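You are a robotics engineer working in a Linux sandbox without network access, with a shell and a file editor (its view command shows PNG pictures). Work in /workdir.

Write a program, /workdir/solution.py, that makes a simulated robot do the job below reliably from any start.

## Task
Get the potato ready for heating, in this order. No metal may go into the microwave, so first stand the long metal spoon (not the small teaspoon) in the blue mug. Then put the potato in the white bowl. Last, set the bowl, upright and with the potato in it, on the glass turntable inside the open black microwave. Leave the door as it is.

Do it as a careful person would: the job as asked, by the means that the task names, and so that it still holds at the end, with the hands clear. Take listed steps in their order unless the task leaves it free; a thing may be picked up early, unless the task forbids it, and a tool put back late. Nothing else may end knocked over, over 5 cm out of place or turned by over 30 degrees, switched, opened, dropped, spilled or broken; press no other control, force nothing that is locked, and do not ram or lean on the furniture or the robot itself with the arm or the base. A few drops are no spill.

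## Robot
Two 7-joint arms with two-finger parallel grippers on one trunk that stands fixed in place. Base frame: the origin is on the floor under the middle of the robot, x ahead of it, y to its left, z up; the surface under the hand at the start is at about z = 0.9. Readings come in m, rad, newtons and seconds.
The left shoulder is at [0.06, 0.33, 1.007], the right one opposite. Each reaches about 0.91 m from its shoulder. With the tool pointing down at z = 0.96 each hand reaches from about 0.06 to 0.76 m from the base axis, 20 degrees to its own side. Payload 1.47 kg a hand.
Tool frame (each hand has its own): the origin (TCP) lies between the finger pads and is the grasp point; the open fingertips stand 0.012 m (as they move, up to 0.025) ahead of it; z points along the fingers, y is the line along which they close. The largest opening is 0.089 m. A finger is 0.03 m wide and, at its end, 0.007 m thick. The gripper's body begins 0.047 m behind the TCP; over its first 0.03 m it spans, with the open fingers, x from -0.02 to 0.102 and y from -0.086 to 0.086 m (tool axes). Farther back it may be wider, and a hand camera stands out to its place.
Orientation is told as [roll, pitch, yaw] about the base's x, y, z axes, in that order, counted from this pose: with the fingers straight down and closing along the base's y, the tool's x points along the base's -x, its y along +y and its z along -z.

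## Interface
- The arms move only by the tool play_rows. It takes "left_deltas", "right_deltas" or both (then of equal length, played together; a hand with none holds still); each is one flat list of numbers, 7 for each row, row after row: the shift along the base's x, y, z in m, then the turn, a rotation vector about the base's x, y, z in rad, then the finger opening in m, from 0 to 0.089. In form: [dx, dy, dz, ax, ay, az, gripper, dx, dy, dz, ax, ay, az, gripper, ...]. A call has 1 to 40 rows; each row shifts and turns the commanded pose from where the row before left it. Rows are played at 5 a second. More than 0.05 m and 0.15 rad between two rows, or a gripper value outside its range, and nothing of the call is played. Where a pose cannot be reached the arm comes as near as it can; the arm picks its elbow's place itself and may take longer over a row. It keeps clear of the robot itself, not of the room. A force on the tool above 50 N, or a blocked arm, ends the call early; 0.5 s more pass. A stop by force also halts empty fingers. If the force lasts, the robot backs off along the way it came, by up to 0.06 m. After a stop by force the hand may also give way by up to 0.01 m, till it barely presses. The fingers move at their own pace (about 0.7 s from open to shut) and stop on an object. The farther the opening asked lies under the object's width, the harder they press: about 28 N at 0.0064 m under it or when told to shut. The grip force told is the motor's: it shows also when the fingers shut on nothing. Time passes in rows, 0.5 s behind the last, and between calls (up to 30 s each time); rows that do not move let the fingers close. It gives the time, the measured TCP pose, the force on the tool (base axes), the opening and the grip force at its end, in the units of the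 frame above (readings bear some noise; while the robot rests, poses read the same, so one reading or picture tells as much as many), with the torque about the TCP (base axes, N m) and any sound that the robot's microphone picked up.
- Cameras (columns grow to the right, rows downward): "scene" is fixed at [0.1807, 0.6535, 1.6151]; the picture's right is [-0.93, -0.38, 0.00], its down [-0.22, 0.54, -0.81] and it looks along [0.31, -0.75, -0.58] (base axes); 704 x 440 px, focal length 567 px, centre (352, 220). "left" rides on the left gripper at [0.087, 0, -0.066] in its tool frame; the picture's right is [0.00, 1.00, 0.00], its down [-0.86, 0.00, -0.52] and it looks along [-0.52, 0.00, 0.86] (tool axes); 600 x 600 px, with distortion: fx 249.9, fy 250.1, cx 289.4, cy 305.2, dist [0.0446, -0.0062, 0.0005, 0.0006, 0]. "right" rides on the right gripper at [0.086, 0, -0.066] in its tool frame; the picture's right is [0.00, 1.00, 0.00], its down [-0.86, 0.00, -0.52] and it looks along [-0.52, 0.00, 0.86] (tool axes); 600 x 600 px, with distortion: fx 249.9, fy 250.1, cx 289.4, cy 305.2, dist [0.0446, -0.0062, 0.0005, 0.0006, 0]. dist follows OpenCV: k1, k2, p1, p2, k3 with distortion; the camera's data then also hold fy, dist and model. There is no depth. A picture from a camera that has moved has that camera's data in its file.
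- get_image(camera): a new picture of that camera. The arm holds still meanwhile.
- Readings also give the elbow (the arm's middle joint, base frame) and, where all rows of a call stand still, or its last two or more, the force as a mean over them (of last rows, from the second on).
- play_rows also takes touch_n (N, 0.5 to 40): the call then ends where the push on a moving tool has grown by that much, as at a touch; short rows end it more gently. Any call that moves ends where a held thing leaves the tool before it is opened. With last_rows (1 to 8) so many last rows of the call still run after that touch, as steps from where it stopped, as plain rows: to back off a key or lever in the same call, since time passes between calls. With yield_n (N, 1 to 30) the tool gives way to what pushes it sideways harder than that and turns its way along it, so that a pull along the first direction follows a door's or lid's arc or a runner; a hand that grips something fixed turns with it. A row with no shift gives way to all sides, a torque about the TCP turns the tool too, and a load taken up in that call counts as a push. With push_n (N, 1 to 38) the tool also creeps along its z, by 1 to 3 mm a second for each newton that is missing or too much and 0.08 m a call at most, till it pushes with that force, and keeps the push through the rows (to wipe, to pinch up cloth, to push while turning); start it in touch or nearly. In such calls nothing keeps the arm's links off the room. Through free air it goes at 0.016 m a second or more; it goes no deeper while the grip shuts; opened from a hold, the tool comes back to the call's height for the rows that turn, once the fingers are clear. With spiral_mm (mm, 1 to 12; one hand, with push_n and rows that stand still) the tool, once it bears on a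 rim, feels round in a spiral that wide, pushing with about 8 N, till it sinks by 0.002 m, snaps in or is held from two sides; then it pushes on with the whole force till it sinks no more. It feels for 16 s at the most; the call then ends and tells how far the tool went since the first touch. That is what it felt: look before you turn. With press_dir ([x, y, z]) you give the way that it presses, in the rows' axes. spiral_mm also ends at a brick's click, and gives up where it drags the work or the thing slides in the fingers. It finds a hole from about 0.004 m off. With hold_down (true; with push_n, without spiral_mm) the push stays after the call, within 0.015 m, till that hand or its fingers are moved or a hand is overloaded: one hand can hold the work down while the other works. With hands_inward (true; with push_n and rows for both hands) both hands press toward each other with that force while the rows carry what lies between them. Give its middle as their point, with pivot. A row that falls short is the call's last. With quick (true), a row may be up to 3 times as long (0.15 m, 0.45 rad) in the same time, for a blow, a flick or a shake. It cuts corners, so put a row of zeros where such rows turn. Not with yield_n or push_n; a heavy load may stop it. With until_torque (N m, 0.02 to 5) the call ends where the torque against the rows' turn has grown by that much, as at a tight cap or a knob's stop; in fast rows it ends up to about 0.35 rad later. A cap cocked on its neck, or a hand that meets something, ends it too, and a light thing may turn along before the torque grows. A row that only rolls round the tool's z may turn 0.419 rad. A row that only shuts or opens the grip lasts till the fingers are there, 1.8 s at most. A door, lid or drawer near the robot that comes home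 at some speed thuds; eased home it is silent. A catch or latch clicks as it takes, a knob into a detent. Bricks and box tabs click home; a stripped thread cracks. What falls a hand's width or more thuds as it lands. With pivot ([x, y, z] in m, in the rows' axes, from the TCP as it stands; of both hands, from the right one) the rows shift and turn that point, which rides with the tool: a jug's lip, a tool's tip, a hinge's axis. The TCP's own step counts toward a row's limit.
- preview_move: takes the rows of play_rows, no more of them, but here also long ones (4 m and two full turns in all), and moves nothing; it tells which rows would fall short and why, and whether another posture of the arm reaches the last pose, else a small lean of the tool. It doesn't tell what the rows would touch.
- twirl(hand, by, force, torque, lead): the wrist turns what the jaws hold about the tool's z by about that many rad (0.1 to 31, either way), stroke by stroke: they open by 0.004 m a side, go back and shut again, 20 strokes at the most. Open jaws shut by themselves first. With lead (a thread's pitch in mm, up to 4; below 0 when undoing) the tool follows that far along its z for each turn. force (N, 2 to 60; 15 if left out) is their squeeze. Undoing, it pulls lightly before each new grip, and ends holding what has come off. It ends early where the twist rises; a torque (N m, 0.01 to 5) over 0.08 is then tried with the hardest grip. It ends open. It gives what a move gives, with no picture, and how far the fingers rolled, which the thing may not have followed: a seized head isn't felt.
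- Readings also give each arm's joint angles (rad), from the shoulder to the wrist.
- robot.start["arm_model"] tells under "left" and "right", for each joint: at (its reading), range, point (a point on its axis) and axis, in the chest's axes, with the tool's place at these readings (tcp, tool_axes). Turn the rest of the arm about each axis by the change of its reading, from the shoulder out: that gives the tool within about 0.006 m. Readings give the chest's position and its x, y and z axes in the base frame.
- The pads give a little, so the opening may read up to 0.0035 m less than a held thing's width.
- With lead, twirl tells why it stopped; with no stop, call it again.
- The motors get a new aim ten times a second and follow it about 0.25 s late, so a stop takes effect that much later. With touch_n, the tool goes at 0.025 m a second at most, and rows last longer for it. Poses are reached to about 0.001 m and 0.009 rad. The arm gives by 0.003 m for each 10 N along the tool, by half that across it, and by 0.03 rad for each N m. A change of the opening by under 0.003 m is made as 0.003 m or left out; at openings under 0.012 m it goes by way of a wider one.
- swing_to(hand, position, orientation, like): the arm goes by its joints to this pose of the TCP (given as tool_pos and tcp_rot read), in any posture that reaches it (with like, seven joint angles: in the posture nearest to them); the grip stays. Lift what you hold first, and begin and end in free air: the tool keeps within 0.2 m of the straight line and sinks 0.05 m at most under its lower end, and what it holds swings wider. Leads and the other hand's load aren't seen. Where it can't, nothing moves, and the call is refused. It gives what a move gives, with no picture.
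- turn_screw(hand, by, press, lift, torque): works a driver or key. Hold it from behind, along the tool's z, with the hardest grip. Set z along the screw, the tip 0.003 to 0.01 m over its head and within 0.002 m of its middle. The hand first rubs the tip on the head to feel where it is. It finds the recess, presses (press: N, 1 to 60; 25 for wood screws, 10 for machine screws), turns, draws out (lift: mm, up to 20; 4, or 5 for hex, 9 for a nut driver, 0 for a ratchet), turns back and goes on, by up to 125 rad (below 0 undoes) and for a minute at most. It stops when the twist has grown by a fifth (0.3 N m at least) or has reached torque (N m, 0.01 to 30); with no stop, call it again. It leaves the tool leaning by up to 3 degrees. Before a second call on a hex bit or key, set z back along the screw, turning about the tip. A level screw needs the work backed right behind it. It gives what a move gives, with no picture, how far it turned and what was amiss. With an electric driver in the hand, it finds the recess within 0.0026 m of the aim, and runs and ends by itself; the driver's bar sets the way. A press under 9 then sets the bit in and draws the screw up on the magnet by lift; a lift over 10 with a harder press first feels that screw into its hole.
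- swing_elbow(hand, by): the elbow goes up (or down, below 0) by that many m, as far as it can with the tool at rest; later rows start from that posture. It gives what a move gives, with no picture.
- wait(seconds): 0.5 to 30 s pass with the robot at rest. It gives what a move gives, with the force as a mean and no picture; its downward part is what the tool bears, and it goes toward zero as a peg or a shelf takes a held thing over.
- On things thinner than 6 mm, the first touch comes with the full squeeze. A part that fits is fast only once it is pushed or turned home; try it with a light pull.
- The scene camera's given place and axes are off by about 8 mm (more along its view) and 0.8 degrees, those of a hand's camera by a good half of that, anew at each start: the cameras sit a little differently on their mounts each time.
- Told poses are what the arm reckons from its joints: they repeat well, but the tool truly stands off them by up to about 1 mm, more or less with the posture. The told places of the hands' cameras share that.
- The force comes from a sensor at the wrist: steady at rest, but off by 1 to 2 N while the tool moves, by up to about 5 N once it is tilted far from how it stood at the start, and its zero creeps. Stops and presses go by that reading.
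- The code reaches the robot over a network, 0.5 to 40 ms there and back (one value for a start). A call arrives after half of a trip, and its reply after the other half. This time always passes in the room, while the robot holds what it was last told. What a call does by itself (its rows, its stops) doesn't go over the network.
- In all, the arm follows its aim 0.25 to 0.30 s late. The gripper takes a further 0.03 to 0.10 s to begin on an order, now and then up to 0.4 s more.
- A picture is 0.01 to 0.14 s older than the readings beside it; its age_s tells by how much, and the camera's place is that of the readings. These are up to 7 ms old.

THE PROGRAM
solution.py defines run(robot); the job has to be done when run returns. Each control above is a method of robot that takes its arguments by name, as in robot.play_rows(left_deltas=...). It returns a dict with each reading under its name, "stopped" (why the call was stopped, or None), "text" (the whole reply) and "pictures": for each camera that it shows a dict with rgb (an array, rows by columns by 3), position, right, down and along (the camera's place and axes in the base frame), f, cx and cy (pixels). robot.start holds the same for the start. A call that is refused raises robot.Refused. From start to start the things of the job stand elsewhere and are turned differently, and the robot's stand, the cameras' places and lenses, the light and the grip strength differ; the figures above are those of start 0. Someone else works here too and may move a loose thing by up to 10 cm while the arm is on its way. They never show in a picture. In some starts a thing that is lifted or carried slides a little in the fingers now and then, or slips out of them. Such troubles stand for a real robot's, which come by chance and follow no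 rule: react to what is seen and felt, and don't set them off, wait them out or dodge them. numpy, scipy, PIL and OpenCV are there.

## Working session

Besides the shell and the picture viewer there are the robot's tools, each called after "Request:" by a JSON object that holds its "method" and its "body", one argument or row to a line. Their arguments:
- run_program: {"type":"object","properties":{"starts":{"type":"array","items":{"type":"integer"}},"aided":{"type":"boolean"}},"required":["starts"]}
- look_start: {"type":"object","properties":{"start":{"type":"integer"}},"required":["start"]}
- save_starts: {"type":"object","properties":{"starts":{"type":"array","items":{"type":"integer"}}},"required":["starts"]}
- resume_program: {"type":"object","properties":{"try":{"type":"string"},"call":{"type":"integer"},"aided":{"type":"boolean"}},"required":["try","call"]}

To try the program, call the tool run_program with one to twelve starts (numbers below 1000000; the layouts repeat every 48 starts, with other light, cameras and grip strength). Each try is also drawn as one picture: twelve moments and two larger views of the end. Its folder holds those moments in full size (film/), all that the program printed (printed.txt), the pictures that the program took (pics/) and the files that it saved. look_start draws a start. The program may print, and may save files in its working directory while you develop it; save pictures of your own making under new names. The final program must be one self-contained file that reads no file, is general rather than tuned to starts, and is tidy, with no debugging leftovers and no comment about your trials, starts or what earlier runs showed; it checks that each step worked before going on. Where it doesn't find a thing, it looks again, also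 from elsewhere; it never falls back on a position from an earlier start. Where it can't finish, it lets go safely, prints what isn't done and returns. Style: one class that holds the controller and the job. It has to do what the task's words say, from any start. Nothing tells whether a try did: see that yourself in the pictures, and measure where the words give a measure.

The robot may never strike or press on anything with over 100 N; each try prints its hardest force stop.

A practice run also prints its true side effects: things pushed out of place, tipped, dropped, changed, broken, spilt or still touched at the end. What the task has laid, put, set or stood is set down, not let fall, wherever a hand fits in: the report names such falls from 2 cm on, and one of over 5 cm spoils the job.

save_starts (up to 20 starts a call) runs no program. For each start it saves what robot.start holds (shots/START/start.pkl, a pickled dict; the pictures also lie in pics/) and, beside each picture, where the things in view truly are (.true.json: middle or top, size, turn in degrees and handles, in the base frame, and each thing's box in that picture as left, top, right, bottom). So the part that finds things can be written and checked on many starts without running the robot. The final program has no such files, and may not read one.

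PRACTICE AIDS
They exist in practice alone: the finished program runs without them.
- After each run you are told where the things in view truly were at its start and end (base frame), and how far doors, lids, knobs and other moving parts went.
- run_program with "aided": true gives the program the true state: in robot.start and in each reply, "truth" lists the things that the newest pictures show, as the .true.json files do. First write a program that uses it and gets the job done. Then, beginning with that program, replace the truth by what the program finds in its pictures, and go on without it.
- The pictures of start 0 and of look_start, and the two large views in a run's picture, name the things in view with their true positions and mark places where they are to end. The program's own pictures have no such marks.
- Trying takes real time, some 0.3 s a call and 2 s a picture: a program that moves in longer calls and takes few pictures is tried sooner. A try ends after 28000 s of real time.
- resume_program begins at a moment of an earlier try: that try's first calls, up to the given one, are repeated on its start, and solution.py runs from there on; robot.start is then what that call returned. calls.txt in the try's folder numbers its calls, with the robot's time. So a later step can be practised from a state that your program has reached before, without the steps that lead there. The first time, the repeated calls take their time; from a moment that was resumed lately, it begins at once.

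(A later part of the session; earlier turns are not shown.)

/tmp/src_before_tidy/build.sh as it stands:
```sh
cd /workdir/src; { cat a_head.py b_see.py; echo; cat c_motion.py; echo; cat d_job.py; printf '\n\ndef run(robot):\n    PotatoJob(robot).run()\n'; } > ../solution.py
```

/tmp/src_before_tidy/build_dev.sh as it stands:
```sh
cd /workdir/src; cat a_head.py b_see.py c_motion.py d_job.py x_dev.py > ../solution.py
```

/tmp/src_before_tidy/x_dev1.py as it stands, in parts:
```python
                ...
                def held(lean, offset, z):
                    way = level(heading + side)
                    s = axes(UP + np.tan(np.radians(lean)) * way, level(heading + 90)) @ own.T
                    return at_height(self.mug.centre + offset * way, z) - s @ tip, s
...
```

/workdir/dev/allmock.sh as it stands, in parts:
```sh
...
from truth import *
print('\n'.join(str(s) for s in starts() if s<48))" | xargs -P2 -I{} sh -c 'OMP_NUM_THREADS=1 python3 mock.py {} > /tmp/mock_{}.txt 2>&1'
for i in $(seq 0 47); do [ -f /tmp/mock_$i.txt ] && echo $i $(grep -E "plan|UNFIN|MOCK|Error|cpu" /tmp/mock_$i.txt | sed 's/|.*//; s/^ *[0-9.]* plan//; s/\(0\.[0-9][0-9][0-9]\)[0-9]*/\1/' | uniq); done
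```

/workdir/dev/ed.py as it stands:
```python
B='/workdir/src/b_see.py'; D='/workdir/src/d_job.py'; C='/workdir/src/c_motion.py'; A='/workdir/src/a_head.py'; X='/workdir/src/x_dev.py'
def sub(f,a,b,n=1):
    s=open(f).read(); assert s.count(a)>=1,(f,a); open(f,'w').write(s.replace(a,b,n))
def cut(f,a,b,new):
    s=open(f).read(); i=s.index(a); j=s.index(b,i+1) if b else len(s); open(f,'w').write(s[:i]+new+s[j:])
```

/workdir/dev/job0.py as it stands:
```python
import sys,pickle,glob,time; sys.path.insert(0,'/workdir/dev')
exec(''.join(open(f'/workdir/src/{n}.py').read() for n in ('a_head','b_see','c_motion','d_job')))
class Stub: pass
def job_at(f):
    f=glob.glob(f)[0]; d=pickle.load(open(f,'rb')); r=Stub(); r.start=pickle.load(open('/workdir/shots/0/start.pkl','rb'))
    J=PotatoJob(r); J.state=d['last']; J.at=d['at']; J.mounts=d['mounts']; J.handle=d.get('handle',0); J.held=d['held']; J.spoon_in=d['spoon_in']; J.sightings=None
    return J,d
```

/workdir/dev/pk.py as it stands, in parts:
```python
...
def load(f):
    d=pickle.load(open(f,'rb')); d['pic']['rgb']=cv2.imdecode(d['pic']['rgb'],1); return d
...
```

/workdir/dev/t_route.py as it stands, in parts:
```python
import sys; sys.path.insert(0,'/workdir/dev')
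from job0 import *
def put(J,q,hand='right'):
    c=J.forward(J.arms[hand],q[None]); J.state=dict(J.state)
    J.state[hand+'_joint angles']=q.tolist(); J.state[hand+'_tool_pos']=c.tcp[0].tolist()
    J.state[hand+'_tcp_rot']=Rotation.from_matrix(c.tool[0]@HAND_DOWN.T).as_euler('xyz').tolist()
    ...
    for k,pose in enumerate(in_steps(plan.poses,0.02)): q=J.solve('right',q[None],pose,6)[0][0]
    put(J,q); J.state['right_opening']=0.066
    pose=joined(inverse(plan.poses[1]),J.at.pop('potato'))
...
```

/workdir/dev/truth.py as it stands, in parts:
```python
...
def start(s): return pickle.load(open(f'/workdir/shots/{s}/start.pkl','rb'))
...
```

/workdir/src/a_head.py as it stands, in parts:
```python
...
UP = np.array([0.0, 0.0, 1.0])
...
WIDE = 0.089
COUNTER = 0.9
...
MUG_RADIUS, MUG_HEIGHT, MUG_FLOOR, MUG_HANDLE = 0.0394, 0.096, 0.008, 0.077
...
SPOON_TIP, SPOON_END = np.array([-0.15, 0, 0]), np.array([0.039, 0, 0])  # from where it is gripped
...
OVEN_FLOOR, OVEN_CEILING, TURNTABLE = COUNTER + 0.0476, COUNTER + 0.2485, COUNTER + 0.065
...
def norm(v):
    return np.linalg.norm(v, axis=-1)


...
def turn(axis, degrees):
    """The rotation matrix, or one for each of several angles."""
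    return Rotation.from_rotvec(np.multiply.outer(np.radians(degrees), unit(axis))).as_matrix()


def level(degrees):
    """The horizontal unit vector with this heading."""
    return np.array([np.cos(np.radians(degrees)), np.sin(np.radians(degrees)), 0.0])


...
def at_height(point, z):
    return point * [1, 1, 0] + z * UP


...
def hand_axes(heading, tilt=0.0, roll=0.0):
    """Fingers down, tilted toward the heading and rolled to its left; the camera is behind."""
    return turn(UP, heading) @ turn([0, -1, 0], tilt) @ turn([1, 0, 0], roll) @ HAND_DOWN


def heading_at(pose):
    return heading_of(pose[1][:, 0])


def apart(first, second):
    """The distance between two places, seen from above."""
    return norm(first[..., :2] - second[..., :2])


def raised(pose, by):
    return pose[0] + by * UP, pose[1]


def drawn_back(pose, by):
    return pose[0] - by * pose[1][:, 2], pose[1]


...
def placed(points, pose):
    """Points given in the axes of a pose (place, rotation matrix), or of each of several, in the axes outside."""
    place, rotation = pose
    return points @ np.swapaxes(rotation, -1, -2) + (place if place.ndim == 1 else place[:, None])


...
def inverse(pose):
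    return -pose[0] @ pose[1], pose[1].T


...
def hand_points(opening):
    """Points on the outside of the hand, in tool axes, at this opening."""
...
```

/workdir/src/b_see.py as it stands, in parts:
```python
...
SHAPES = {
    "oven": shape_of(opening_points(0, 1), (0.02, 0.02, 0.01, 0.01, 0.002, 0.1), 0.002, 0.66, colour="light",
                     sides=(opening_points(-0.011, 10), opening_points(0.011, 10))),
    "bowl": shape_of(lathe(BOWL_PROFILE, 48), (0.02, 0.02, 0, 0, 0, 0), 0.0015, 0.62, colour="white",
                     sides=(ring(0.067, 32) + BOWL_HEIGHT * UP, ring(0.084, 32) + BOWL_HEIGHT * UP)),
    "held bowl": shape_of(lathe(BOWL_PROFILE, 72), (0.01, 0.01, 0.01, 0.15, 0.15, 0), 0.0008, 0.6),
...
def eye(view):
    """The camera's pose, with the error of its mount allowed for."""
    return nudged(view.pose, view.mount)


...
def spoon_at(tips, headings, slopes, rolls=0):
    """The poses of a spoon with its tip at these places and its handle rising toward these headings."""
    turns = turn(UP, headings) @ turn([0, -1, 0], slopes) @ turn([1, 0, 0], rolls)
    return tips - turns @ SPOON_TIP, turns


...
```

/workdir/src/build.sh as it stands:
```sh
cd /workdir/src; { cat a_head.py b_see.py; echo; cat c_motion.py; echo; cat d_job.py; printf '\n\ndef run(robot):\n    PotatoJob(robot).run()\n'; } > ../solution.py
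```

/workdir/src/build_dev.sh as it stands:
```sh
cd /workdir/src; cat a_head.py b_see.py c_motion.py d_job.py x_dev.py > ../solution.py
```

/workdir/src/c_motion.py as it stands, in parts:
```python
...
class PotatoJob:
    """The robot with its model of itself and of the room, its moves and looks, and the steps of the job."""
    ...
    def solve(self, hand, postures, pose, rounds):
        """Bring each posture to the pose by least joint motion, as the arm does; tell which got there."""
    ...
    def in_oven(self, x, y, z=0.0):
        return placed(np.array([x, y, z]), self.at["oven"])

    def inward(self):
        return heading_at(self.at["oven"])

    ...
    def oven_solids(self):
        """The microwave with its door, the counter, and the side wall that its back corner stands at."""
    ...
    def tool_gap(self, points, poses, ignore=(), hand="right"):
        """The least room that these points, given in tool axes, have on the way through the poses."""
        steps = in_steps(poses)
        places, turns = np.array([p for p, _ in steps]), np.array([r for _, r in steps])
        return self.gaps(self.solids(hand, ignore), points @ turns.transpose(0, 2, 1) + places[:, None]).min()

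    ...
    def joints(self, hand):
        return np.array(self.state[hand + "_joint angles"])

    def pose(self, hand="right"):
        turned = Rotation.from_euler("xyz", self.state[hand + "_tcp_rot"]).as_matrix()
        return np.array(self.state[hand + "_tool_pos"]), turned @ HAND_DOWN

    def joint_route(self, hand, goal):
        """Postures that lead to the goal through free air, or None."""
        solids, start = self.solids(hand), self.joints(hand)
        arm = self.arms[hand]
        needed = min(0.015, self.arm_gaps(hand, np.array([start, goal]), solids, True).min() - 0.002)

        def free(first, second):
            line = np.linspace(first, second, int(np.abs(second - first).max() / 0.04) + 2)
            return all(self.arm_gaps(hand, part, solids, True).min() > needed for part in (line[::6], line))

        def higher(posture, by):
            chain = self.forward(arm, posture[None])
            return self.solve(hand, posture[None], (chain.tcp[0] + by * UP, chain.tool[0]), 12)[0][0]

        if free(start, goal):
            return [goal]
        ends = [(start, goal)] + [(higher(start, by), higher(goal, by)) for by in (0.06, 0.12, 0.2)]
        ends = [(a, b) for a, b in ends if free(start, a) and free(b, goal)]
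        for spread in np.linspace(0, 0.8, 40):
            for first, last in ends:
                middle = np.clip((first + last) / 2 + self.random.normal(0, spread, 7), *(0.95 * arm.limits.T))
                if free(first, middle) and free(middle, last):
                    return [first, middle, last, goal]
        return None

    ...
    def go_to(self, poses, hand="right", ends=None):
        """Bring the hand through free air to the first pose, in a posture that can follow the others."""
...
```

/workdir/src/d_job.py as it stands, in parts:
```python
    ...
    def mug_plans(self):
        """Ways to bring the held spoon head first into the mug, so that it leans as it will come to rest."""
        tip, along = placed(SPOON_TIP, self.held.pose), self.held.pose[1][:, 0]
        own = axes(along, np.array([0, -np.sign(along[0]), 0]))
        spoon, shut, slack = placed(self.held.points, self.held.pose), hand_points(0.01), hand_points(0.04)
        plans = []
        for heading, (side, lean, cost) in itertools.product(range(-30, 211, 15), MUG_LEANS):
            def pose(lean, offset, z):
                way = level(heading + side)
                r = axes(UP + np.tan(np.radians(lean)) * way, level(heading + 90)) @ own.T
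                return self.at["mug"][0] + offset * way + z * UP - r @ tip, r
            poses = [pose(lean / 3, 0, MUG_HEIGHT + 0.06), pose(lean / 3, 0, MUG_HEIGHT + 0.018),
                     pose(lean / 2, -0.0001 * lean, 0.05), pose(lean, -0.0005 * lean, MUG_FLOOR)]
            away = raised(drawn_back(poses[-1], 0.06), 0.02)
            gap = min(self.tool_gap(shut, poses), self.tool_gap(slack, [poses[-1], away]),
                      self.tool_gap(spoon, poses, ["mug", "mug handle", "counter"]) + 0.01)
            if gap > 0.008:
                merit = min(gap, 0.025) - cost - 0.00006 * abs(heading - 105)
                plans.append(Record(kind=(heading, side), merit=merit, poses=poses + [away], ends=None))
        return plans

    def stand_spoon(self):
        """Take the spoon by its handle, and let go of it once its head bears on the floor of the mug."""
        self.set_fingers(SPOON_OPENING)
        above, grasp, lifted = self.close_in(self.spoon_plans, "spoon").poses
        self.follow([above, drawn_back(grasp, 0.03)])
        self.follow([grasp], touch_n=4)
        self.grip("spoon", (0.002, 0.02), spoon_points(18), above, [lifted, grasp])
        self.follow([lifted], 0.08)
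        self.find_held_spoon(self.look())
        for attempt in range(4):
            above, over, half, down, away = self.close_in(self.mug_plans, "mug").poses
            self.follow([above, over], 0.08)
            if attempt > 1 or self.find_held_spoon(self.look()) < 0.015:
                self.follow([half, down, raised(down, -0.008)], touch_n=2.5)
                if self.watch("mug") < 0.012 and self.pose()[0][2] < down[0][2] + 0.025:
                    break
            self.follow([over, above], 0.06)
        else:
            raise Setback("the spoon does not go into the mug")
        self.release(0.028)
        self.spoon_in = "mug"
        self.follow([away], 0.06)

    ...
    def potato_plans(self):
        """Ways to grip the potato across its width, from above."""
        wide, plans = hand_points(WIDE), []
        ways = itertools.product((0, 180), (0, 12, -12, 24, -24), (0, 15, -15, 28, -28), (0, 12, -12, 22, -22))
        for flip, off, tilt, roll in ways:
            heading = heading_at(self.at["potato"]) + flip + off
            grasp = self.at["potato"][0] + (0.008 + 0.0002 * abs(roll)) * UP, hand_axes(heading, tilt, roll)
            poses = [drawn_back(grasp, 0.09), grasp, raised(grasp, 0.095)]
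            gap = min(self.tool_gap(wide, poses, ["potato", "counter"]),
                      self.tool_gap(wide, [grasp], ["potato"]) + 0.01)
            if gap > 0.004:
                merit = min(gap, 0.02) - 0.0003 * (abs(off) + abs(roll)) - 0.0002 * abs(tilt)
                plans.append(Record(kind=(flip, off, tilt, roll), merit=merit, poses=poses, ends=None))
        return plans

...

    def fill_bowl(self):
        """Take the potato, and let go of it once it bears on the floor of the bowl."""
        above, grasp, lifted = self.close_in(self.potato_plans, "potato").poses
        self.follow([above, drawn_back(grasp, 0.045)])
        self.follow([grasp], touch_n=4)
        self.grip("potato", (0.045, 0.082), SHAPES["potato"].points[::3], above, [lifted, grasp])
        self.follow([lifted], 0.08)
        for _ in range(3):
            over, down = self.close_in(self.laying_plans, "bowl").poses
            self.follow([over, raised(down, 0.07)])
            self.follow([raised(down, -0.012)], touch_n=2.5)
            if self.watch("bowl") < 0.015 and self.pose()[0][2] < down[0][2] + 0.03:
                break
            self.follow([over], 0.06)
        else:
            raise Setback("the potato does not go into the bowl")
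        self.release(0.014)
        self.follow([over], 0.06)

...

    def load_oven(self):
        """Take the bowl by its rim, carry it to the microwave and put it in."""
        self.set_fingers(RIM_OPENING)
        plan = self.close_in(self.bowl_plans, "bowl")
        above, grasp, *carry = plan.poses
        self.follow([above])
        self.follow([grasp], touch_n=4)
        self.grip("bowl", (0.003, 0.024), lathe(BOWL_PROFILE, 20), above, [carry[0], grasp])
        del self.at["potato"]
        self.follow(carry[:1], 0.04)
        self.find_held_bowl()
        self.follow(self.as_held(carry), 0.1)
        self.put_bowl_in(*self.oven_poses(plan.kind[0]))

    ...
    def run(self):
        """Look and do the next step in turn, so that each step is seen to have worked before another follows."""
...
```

```bash
cd /workdir; sed -i 's/p16\*/p18*/g' dev/t_route.py; python3 dev/t_route.py; grep -E "find (potato|mug|in mug)" runs/033_start20017/log.txt | head -12
```

```text
(180, 0, 28, 0) 0.0121 [ 0.64  0.59  0.83  1.21 -0.46  2.   -0.09] gap 0.0032 (0, 0):3/0.2s (180, 0):1/0.2s (0, -30):0/0.2s (180, 30):0/0.2s (0, 30):1/0.2s (180, -30):1/0.2s
(180, 12, 28, 0) 0.0108 [ 0.67  0.52  0.79  1.29 -0.5   1.95 -0.29] gap 0.0032 (0, 0):3/0.2s (180, 0):0/0.2s (0, -30):2/0.2s (180, 30):0/0.2s (0, 30):1/0.2s (180, -30):3/0.2s
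(180, 0, 28, 12) 0.0076 [ 0.69  0.49  0.8   1.34 -0.58  1.93 -0.09] gap 0.0032 (0, 0):3/0.2s (180, 0):3/0.2s (0, -30):0/0.2s (180, 30):0/0.2s (0, 30):3/0.1s (180, -30):2/0.2s
(180, 24, 28, 0) 0.0072 [ 0.69  0.45  0.76  1.38 -0.53  1.86 -0.48] gap 0.0032 (0, 0):3/0.2s (180, 0):1/0.2s (0, -30):1/0.2s (0, 30):4/0.1s (180, 30):0/0.2s (180, -30):2/0.2s
(180, 12, 28, 12) 0.0068 [ 0.7   0.4   0.76  1.46 -0.59  1.82 -0.28] gap 0.0032 (0, 0):3/0.1s (180, 0):1/0.2s (0, -30):1/0.2s (180, 30):1/0.2s (0, 30):3/0.2s (180, -30):1/0.2s
(180, 12, 28, -12) 0.0068 [ 1.04  0.54  0.14  1.11 -0.13  2.02 -0.48] gap 0.0032 (0, 0):3/0.2s (180, 0):2/0.2s (0, -30):1/0.2s - (0, 30):2/0.2s (180, -30):2/0.1s
(180, 0, 15, 12) 0.0062 [ 0.6   0.23  0.72  1.62 -0.4   1.58 -0.14] gap 0.0032 (0, 0):4/0.1s (180, 0):1/0.2s (0, -30):2/0.2s (180, 30):2/0.2s (0, 30):3/0.2s (180, -30):1/0.2s
(180, 0, 28, -12) 0.005 [ 0.93  0.56  0.24  1.09 -0.08  2.03 -0.27] gap 0.0032 (0, 0):2/0.2s (180, 0):1/0.2s (0, -30):1/0.2s (180, 30):1/0.2s (0, 30):3/0.1s (180, -30):1/0.2s
  35.2   find mug True 0.81/1.00 other 0.19/1.00 e=1.9 a=-4
  35.2   find potato True 0.74/1.00 other 0.29/1.00 e=0.6 a=-1
  42.2   find mug True 0.79/1.56 other 0.25/1.75 e=0.9 a=-4
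  42.2   find potato True 0.79/2.00 other 0.00/0.00 e=4.1 a=-13
  55.1   find mug True 0.77/1.31 other 0.26/1.36 e=1.0 a=-4
  55.1   find potato None 0.46/2.00 other 0.21/2.00 e=4.1 a=-13
  65.3   find mug True 0.77/1.08 other 0.15/0.83 e=2.5 a=-4
  65.3   find potato True 0.76/1.59 other 0.28/1.66 e=2.8 a=-10
  74.8   find mug True 0.78/0.89 other 0.19/1.00 e=1.4 a=-4
  74.8   find potato None 0.77/0.44 other 0.00/0.00 e=2.8 a=-10
  74.8   find in mug 0.62 e=13
  77.7   find potato True 0.77/0.78 other 0.26/0.89 e=0.7 a=-10
```

```bash
cd /workdir; cat > /tmp/e4.py <<'E'
import sys; sys.path.insert(0,'/workdir/dev')
from ed import *
sub(C,"for spread in np.linspace(0, 0.8, 40):","for spread in np.linspace(0, 0.9, 250):")
sub(D,'''            if gap > 0.008:
                merit = min(gap, 0.025) - cost - 0.00006 * abs(heading - 105)
''','''            if gap > 0.008:
                end = self.at["mug"][0] + 0.08 * level(heading + side)
                overhang = sum(max(0, reach - apart(end, self.at[name][0]))
                               for name, reach in (("potato", 0.1), ("bowl", 0.14)) if name in self.at)
                merit = min(gap, 0.025) - cost - 0.00006 * abs(heading - 105) - 0.15 * overhang
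''')
sub(D,'''"""Ways to bring the held spoon head first into the mug, so that it leans as it will come to rest."""''',
'''"""Ways to stand the held spoon in the mug, leaning as it will come to rest, best over free counter."""''')
sub(D,'''        wide, plans = hand_points(WIDE), []
''','''        wide, potato, plans = hand_points(WIDE), placed(SHAPES["potato"].points[::3], self.at["potato"]), []
''')
sub(D,'''            poses = [drawn_back(grasp, 0.09), grasp, raised(grasp, 0.095)]
''','''            poses = [drawn_back(grasp, 0.09), grasp, drawn_back(grasp, 0.1)]
''')
sub(D,'''                merit = min(gap, 0.02) - 0.0003 * (abs(off) + abs(roll)) - 0.0002 * abs(tilt)
''','''                beside = self.tool_gap(placed(potato, inverse(grasp)), poses[1:], ["potato", "counter"])
                merit = min(gap, 0.02) + min(beside, 0.01) - 0.0003 * (abs(off) + abs(roll)) - 0.0002 * abs(tilt)
''')
E
python3 /tmp/e4.py; python3 dev/t_route.py
```

```text
(180, 0, 28, 0) 0.0244 [ 0.86  0.8   0.75  0.84 -0.56  2.13 -0.1 ] gap 0.0415 (0, 0):4/0.4s (180, 0):2/0.7s (0, -30):4/0.4s (180, 30):4/0.4s (0, 30):4/0.5s (180, -30):4/0.3s
(180, 0, 15, 12) 0.0232 [ 0.68  0.32  0.73  1.52 -0.44  1.63 -0.07] gap 0.0304 (0, 0):4/0.1s (180, 0):4/0.3s (0, -30):4/0.1s (180, 30):4/0.3s (0, 30):4/0.1s (180, -30):4/0.1s
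(180, 12, 28, 0) 0.0208 [ 0.86  0.72  0.74  0.99 -0.58  2.05 -0.27] gap 0.0456 (0, 0):3/0.6s (180, 0):2/0.6s (0, -30):4/0.4s (180, 30):4/0.5s (0, 30):4/0.5s (180, -30):3/0.4s
(180, -12, 28, 0) 0.0208 [ 1.07  0.77  0.17  0.75 -0.17  2.11 -0.1 ] gap 0.0371 (180, 0):4/0.4s (0, 0):4/0.3s (180, 30):1/0.7s (0, -30):4/0.3s (180, -30):4/0.3s (0, 30):4/0.4s
(180, 0, 28, 12) 0.0204 [ 0.88  0.67  0.75  1.08 -0.65  2.03 -0.05] gap 0.0497 (0, 0):4/0.4s (180, 0):1/0.8s (0, -30):3/0.5s (180, 30):4/0.5s (0, 30):4/0.3s (180, -30):2/0.7s
(180, 0, 28, -12) no posture
(180, -12, 15, 12) 0.0198 [ 0.71  0.39  0.69  1.42 -0.42  1.71  0.11] gap 0.0305 (0, 0):4/0.2s (180, 0):4/0.3s (0, -30):4/0.3s (180, 30):4/0.2s (0, 30):4/0.2s (180, -30):4/0.2s
(0, 0, -15, -12) 0.0194 [ 1.99  0.35 -0.87  1.54 -0.02  1.54  2.76] gap 0.0304 (180, 0):4/0.1s (0, 0):4/0.5s (180, -30):4/0.1s (0, 30):4/0.7s (180, 30):4/0.1s (0, -30):4/0.3s
```

```bash
cd /workdir; ls shots | wc -l; ls shots/0 shots/0/pics; cat > dev/lay.py <<'E'
import glob,json,numpy as np,pickle
L={}
for d in glob.glob('/workdir/shots/*'):
    n=int(d.split('/')[-1]); T={}
    for f in glob.glob(d+'/pics/*.true.json'):
        j=json.load(open(f)); j=j if isinstance(j,list) else j.get('things',j)
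        for t in j:
            c=t.get('centre',t.get('top'))
            if c and c[1]<0.5: T[t['name']]=(np.array(c),t.get('yaw',0))
    if all(k in T for k in('mug','potato','cereal bowl')): L[n%48]=(T,d)
if __name__=='__main__':
    print(len(L))
    R=[]
    for n,(T,d) in sorted(L.items()):
        b=T['cereal bowl'][0]; y=np.radians(T['mug'][1]); m=T['mug'][0]-0.018*np.array([np.cos(y),np.sin(y),0]); p=T['potato'][0]
        R.append([*b[:2],*(m-b)[:2],*(p-b)[:2],np.linalg.norm((m-p)[:2]),np.linalg.norm((m-b)[:2]),np.linalg.norm((p-b)[:2]),m[0],p[0]])
    R=np.array(R); print('bowl xy, mug rel, potato rel, m-p, m-b, p-b, mx, px'); print(R.min(0).round(3)); print(R.max(0).round(3)); print(np.unique(R[:,:2].round(2),axis=0,return_counts=True))
    import cv2
    im=np.full((500,700,3),255,np.uint8); P=lambda x,y:(int(350-y*1000),int(100-x*1000))
    cv2.circle(im,P(0,0),75,(0,0,0),1)
    for r in R: cv2.circle(im,P(r[2],r[3]),4,(255,0,0),-1); cv2.circle(im,P(r[4],r[5]),4,(0,160,220),-1)
    cv2.imwrite('/tmp/l.png',im)
E
python3 dev/lay.py
```

```text
50
shots/0:
pics
start.pkl

shots/0/pics:
000_left.json
000_left.png
000_left.true.json
000_right.json
000_right.png
000_right.true.json
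000_scene.json
000_scene.png
000_scene.true.json
46
bowl xy, mug rel, potato rel, m-p, m-b, p-b, mx, px
[ 0.48  -0.22  -0.247  0.047 -0.253 -0.262  0.112  0.168  0.147  0.247
  0.227]
[ 0.53  -0.02  -0.08   0.202 -0.025  0.172  0.425  0.295  0.323  0.45
  0.505]
(array([[ 0.48, -0.22],
       [ 0.48, -0.12],
       [ 0.48, -0.07],
       [ 0.48, -0.02],
       [ 0.53, -0.17],
       [ 0.53, -0.12],
       [ 0.53, -0.07],
       [ 0.53, -0.02]]), array([ 1,  2,  6,  9,  2,  6, 14,  6]))
```

View /tmp/l.png

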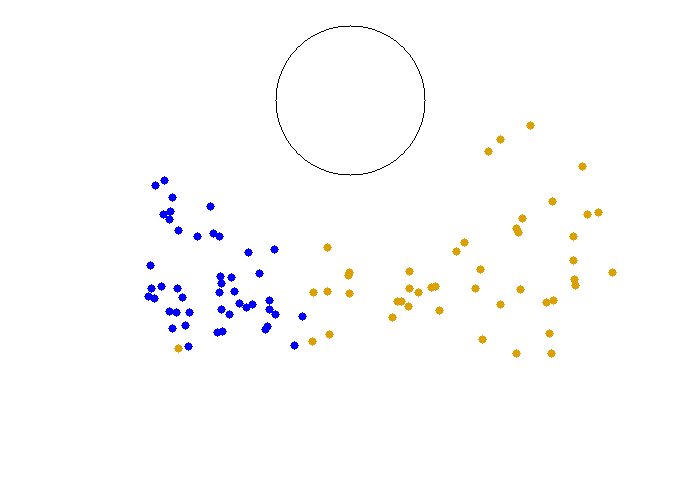

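```bash
cd /workdir; cat > dev/ksim.py <<'E'
import sys,os; sys.path.insert(0,'/workdir/dev')
os.environ['OMP_NUM_THREADS']='1'; os.environ['OPENBLAS_NUM_THREADS']='1'
from job0 import *
from t_route import put
import io,contextlib
class Refused(Exception): pass
class Sim(PotatoJob):
    def play(self,hand,rows,**o):
        q=self.joints(hand); p,r=self.pose(hand)
        for row in rows:
            p=p+row[:3]; r=Rotation.from_rotvec(row[3:6]).as_matrix()@r
            qs,ok=self.solve(hand,q[None],(p,r),8); q=qs[0]; self.clock+=0.2
            if not ok[0]: self.short+=1
        put(self,q,hand); self.state['stopped']=None; self.clock+=0.6
        return True
    def set_elbow(self,hand,posture):
        qs,ok=self.solve(hand,posture[None],self.pose(hand),10); self.clock+=1
        if ok[0]: put(self,qs[0],hand)
    def set_fingers(self,opening,rows=1):
        if opening==0: opening={'stand_spoon':0.0117,'fill_bowl':0.065,'load_oven':0.0144}[self.step]
        self.state['right_opening']=opening; self.opening['right']=opening; return opening
    def settle(self,load): pass
    def look(self,hand='right'): return None
    def find(self,name,views,poses=None):
        if name=='oven' or name in self.T:
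            self.at[name]=self.T[name]; self.handle=self.Th
        return True
    def find_spoon(self,views):
        self.at['spoon']=self.T['spoon']; self.spoon_in=self.Tin; return True
    def adjust_mounts(self): pass
    def survey(self):
        self.sightings=None
        global mug_handle; mug_handle=lambda *a:self.Th
        PotatoJob.survey(self)
    def watch(self,wanted): return 0
    def find_held_spoon(self,v): return 0
    def find_held_bowl(self): return False
    def look_into_oven(self):
        if not self.go_to([(self.in_oven(-0.24,0,COUNTER+0.265),hand_axes(self.inward(),35))]): self.log.append('nolook')
        self.at['bowl']=self.T['bowl']; self.at['potato']=self.T['potato']
    def centre_bowl(self):
        PotatoJob.centre_bowl(self); self.T['bowl']=(self.in_oven(0,0,TURNTABLE),np.eye(3)); self.T['potato']=raised(self.T['bowl'],0.035)
    def close_in(self,planner,name):
        plan=PotatoJob.close_in(self,planner,name); self.kinds.append((plan.kind,round(float(plan.merit),3))); self.plan=plan; return plan
    def release(self,by):
        name=self.held.name; PotatoJob.release(self,by); pose=self.at[name]
        if name=='spoon' and self.step=='stand_spoon':
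            h=sum(self.plan.kind); self.T['spoon']=spoon_at(self.T['mug'][0]-0.017*level(h)+MUG_FLOOR*UP,h,60); self.Tin='mug'
        elif name=='potato': self.T[name]=(at_height(pose[0],COUNTER+0.03),turn(UP,heading_at(pose)))
        elif name=='bowl':
            self.T[name]=(at_height(pose[0],TURNTABLE if pose[0][2]>0.93 else COUNTER),np.eye(3)); self.T['potato']=raised(self.T[name],0.035)
    def attempt(self,step):
        self.step=step.__name__
        try: step(); return True
        except Setback as s: self.log.append(f'{self.step}: {s}'); return False
def layout(seed,wide=0):
    g=np.random.default_rng(seed)
    b=np.array([g.choice([0.48,0.53]),g.choice([-0.02,-0.07,-0.12,-0.17,-0.22],p=[.3,.3,.15,.15,.1]),COUNTER])
    r=Stub(); r.start=pickle.load(open(g.choice(sorted(glob.glob('/workdir/shots/*/start.pkl'))),'rb')); r.Refused=Refused
    J=Sim(r); J.state=dict(J.state); J.log=[]; J.kinds=[]; J.short=0; J.clock=0
    oven=(at_height(b+[0.393,-0.16,0],0),turn(UP,-16)); J.at['oven']=oven; S=J.oven_solids(); del J.at['oven']; del S['counter']
    room=lambda p:min(s(at_height(p,COUNTER+0.06)[None])[0] for s in S.values())
    while True:
        m=b+[g.uniform(-0.26,-0.07),g.uniform(0.03,0.21),0]; p=b+[g.uniform(-0.26,-0.02),g.uniform(-0.27,0.2),0.0265]; h=g.uniform(0,360)
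        if g.random()<0.5 and apart(m,p)>0.16: continue
        if apart(m,b)>0.16 and apart(p,b)>0.14 and apart(m,p)>0.105 and apart(m+0.06*level(h),p)>0.075 and room(m)>0.075 and room(p)>0.07 and m[0]>0.24 and p[0]>0.22: break
    sp=spoon_at(b+[0,0,0.0]+np.array([0.005,-0.031,0.021]),99,np.degrees(np.arcsin(0.038/0.0945)))
    J.T={'oven':oven,'bowl':(b,np.eye(3)),'mug':(m,np.eye(3)),'potato':(p,turn(UP,g.uniform(0,180))),'spoon':sp}; J.Th=h; J.Tin='bowl'
    J.desc=f"b{b[:2].round(2)} m{(m-b)[:2].round(3)} h{h:.0f} p{(p-b)[:2].round(3)} {heading_at(J.T['potato']):.0f}"
    return J
if __name__=='__main__':
    ROUNDS=8
    for seed in range(int(sys.argv[1]),int(sys.argv[2])):
        J=layout(seed); t=time.time()
        with contextlib.redirect_stdout(io.StringIO()) as o: J.run()
        print(seed,o.getvalue()[:4],J.desc,f'{J.clock:.0f}s cpu{time.time()-t:.0f} short{J.short}',J.log[:4],J.kinds if J.log else '',flush=True)
E
python3 - <<'E'
import sys; sys.path.insert(0,'/workdir/dev')
from job0 import *
J,d=job_at('/workdir/runs/033_start20017/p06*'); print(placed(SPOON_TIP,J.at['spoon'])-J.at['bowl'][0],J.at['spoon'][1][:,0],J.at['oven'][0]-J.at['bowl'][0])
E
timeout 300 python3 dev/ksim.py 0 4
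```

```text
[ 0.00880664 -0.02563145  0.0140674 ] [-0.14119473  0.85979837  0.49072478] [ 0.39136525 -0.16199383 -0.9       ]Traceback (most recent call last):
  File "/workdir/dev/ksim.py", line 75, in <module>
    with contextlib.redirect_stdout(io.StringIO()) as o: J.run()
                                                         ~~~~~^^
  File "<string>", line 1486, in run
  File "/workdir/dev/ksim.py", line 54, in attempt
    try: step(); return True
         ~~~~^^
  File "<string>", line 1457, in take_stock
  File "/workdir/dev/ksim.py", line 34, in survey
    PotatoJob.survey(self)
    ~~~~~~~~~~~~~~~~^^^^^^
  File "<string>", line 1186, in survey
  File "<string>", line 515, in mug_handle
AttributeError: 'NoneType' object has no attribute 'clear'
```

```bash
cd /workdir; sed -i 's/        global mug_handle; mug_handle=lambda \*a:self.Th/        job0.mug_handle=lambda *a:self.Th/; s/^from job0 import \*/import job0\nfrom job0 import */; s/    ROUNDS=8/    job0.ROUNDS=9/; s/^    sp=.*/    sp=spoon_at(b+np.array([0.0088,-0.0256,0.014]),99.3,29.4)/' dev/ksim.py; timeout 400 python3 dev/ksim.py 0 4
```

```text
0 Done b[ 0.53 -0.02] m[-0.234  0.16 ] h175 p[-0.134 -0.124] 168 114s cpu10 short0 [] 
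1 Done b[ 0.48 -0.22] m[-0.157  0.08 ] h186 p[-0.221  0.186] 112 137s cpu10 short0 [] 
2 Done b[ 0.53 -0.02] m[-0.208  0.148] h156 p[-0.125 -0.199] 76 123s cpu9 short0 [] 
3 Done b[ 0.53 -0.02] m[-0.26   0.205] h321 p[-0.188 -0.122] 85 114s cpu9 short0 [] 
```

```bash
cd /workdir; (python3 dev/ksim.py 4 154 > /tmp/k1.txt 2>&1 &) ; python3 dev/ksim.py 200 350 > /tmp/k2.txt 2>&1; sleep 20; cat /tmp/k1.txt /tmp/k2.txt | wc -l
```

```text
Still running in the background as job /tmp/bash_jobs.1000/03a64cbe72ab (pid 9492).
```

```bash
cat /tmp/k1.txt /tmp/k2.txt | wc -l; cat /tmp/k1.txt /tmp/k2.txt | grep -v 'short0 \[\] $' | cut -c1-330
```

```text
253
```

```bash
cd /workdir; sleep 200; cat /tmp/k1.txt /tmp/k2.txt | wc -l; cat /tmp/k1.txt /tmp/k2.txt | grep -v 'short0 \[\] $' | cut -c1-330; cat > dev/ksim2.py <<'E'
import sys; sys.path.insert(0,'/workdir/dev')
from ksim import *
job0.ROUNDS=7
def moved(seed):
    J=layout(seed); g=np.random.default_rng(seed+9999); what=['mug','potato','bowl','bowl2'][seed%4]; name=what.rstrip('2')
    J.at['oven']=J.T['oven']; S=J.oven_solids(); del J.at['oven']; del S['counter']
    rad={'mug':0.045,'potato':0.046,'bowl':0.076}
    for _ in range(1000):
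        d=g.uniform(0.05,0.1)*level(g.uniform(0,360)); p=J.T[name][0]+d
        pts=[(p,rad[name])]+([(p+0.06*level(J.Th),0.02)] if name=='mug' else [])+([(placed(SPOON_END,J.T['spoon'])+d,0.01)] if what=='bowl' else [])
        others=[(J.T[n][0],rad[n]) for n in rad if n!=name]+([(J.T['mug'][0]+0.06*level(J.Th),0.02)] if name!='mug' else [])
        if all(min(s(at_height(q,COUNTER+0.06)[None])[0] for s in S.values())>r+0.02 and all(apart(q,o)>r+ro+0.02 for o,ro in others) for q,r in pts) and p[0]>0.22: break
    J.T[name]=(p,J.T[name][1])
    if what=='bowl': J.T['spoon']=(J.T['spoon'][0]+d,J.T['spoon'][1])
    if what=='bowl2': J.T['spoon']=spoon_at(J.T['mug'][0]-0.017*level(105)+MUG_FLOOR*UP,105,60); J.Tin='mug'
    J.desc+=f' {what}+{d[:2].round(3)}'
    return J
if __name__=='__main__':
  for seed in (range(int(sys.argv[1]),int(sys.argv[2])) if len(sys.argv)==3 else map(int,sys.argv[1].split(','))):
    J=moved(seed); t=time.time()
    with contextlib.redirect_stdout(io.StringIO()) as o: J.run()
    print(seed,o.getvalue()[:4],J.desc,f'{J.clock:.0f}s cpu{time.time()-t:.0f} short{J.short}',J.log[:2],flush=True)
E
(python3 dev/ksim2.py 1000 1100 > /tmp/k3.txt 2>&1 &) ; (python3 dev/ksim2.py 1100 1200 > /tmp/k4.txt 2>&1 &) ; sleep 360
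```

```text
294
```

```bash
sleep 560; cat /tmp/k1.txt /tmp/k2.txt | wc -l; cat /tmp/k1.txt /tmp/k2.txt | grep -v 'short0 \[\] $' | cut -c1-330; cat /tmp/k3.txt /tmp/k4.txt | wc -l;  cat /tmp/k3.txt /tmp/k4.txt | grep -v 'short0 \[\]$' | cut -c1-200
```

```text
300
195
```

```bash
sleep 30; cat /tmp/k[1-4].txt | awk '{print $2}' | sort | uniq -c; tail -4 /tmp/k3.txt; cat /tmp/k3.txt /tmp/k4.txt | grep -v 'short0 \[\]$' | cut -c1-200; cd /workdir; sh src/build_dev.sh; python3 - <<'E'
import sys; sys.path.insert(0,'/workdir/dev')
from lay import *
R=[]
for n,(T,d) in L.items():
    b=T['cereal bowl'][0]; y=np.radians(T['mug'][1]); m=T['mug'][0]-0.018*np.array([np.cos(y),np.sin(y),0]); p=T['potato'][0]
    e=m+0.08*np.array([np.cos(1.83),np.sin(1.83),0])
    R.append((round(float(np.linalg.norm((e-p)[:2])),3),round(float(np.linalg.norm((m-p)[:2])),3),round(float(np.linalg.norm((e-b)[:2])),3),n))
print(sorted(R)[:8]); print(sorted(R,key=lambda r:r[2])[:4])
E
```

```text
    500 Done
1096 Done b[ 0.53 -0.17] m[-0.168  0.055] h146 p[-0.035 -0.208] 73 mug+[-0.019  0.064] 131s cpu9 short0 []
1097 Done b[ 0.48 -0.07] m[-0.132  0.101] h305 p[-0.152 -0.028] 78 potato+[-0.073 -0.013] 132s cpu9 short0 []
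1098 Done b[ 0.53 -0.07] m[-0.252  0.048] h314 p[-0.217 -0.095] 106 bowl+[-0.022 -0.086] 137s cpu9 short0 []
1099 Done b[ 0.48 -0.07] m[-0.152  0.148] h325 p[-0.122 -0.167] 4 bowl2+[0.061 0.009] 119s cpu6 short0 []
[(0.048, 0.128, 0.268, 1), (0.192, 0.112, 0.325, 27), (0.204, 0.127, 0.345, 30), (0.209, 0.154, 0.264, 16), (0.213, 0.135, 0.325, 34), (0.225, 0.158, 0.249, 46), (0.228, 0.149, 0.298, 18), (0.251, 0.182, 0.291, 22)]
[(0.415, 0.338, 0.229, 24), (0.225, 0.158, 0.249, 46), (0.426, 0.355, 0.251, 38), (0.299, 0.221, 0.257, 17)]
```

```bash
cd /workdir; sh src/build.sh; python3 dev/lint.py; cp solution.py dev/solution_clean_v2.py
```

```text
1505 lines; 0 over 120; max 120
```

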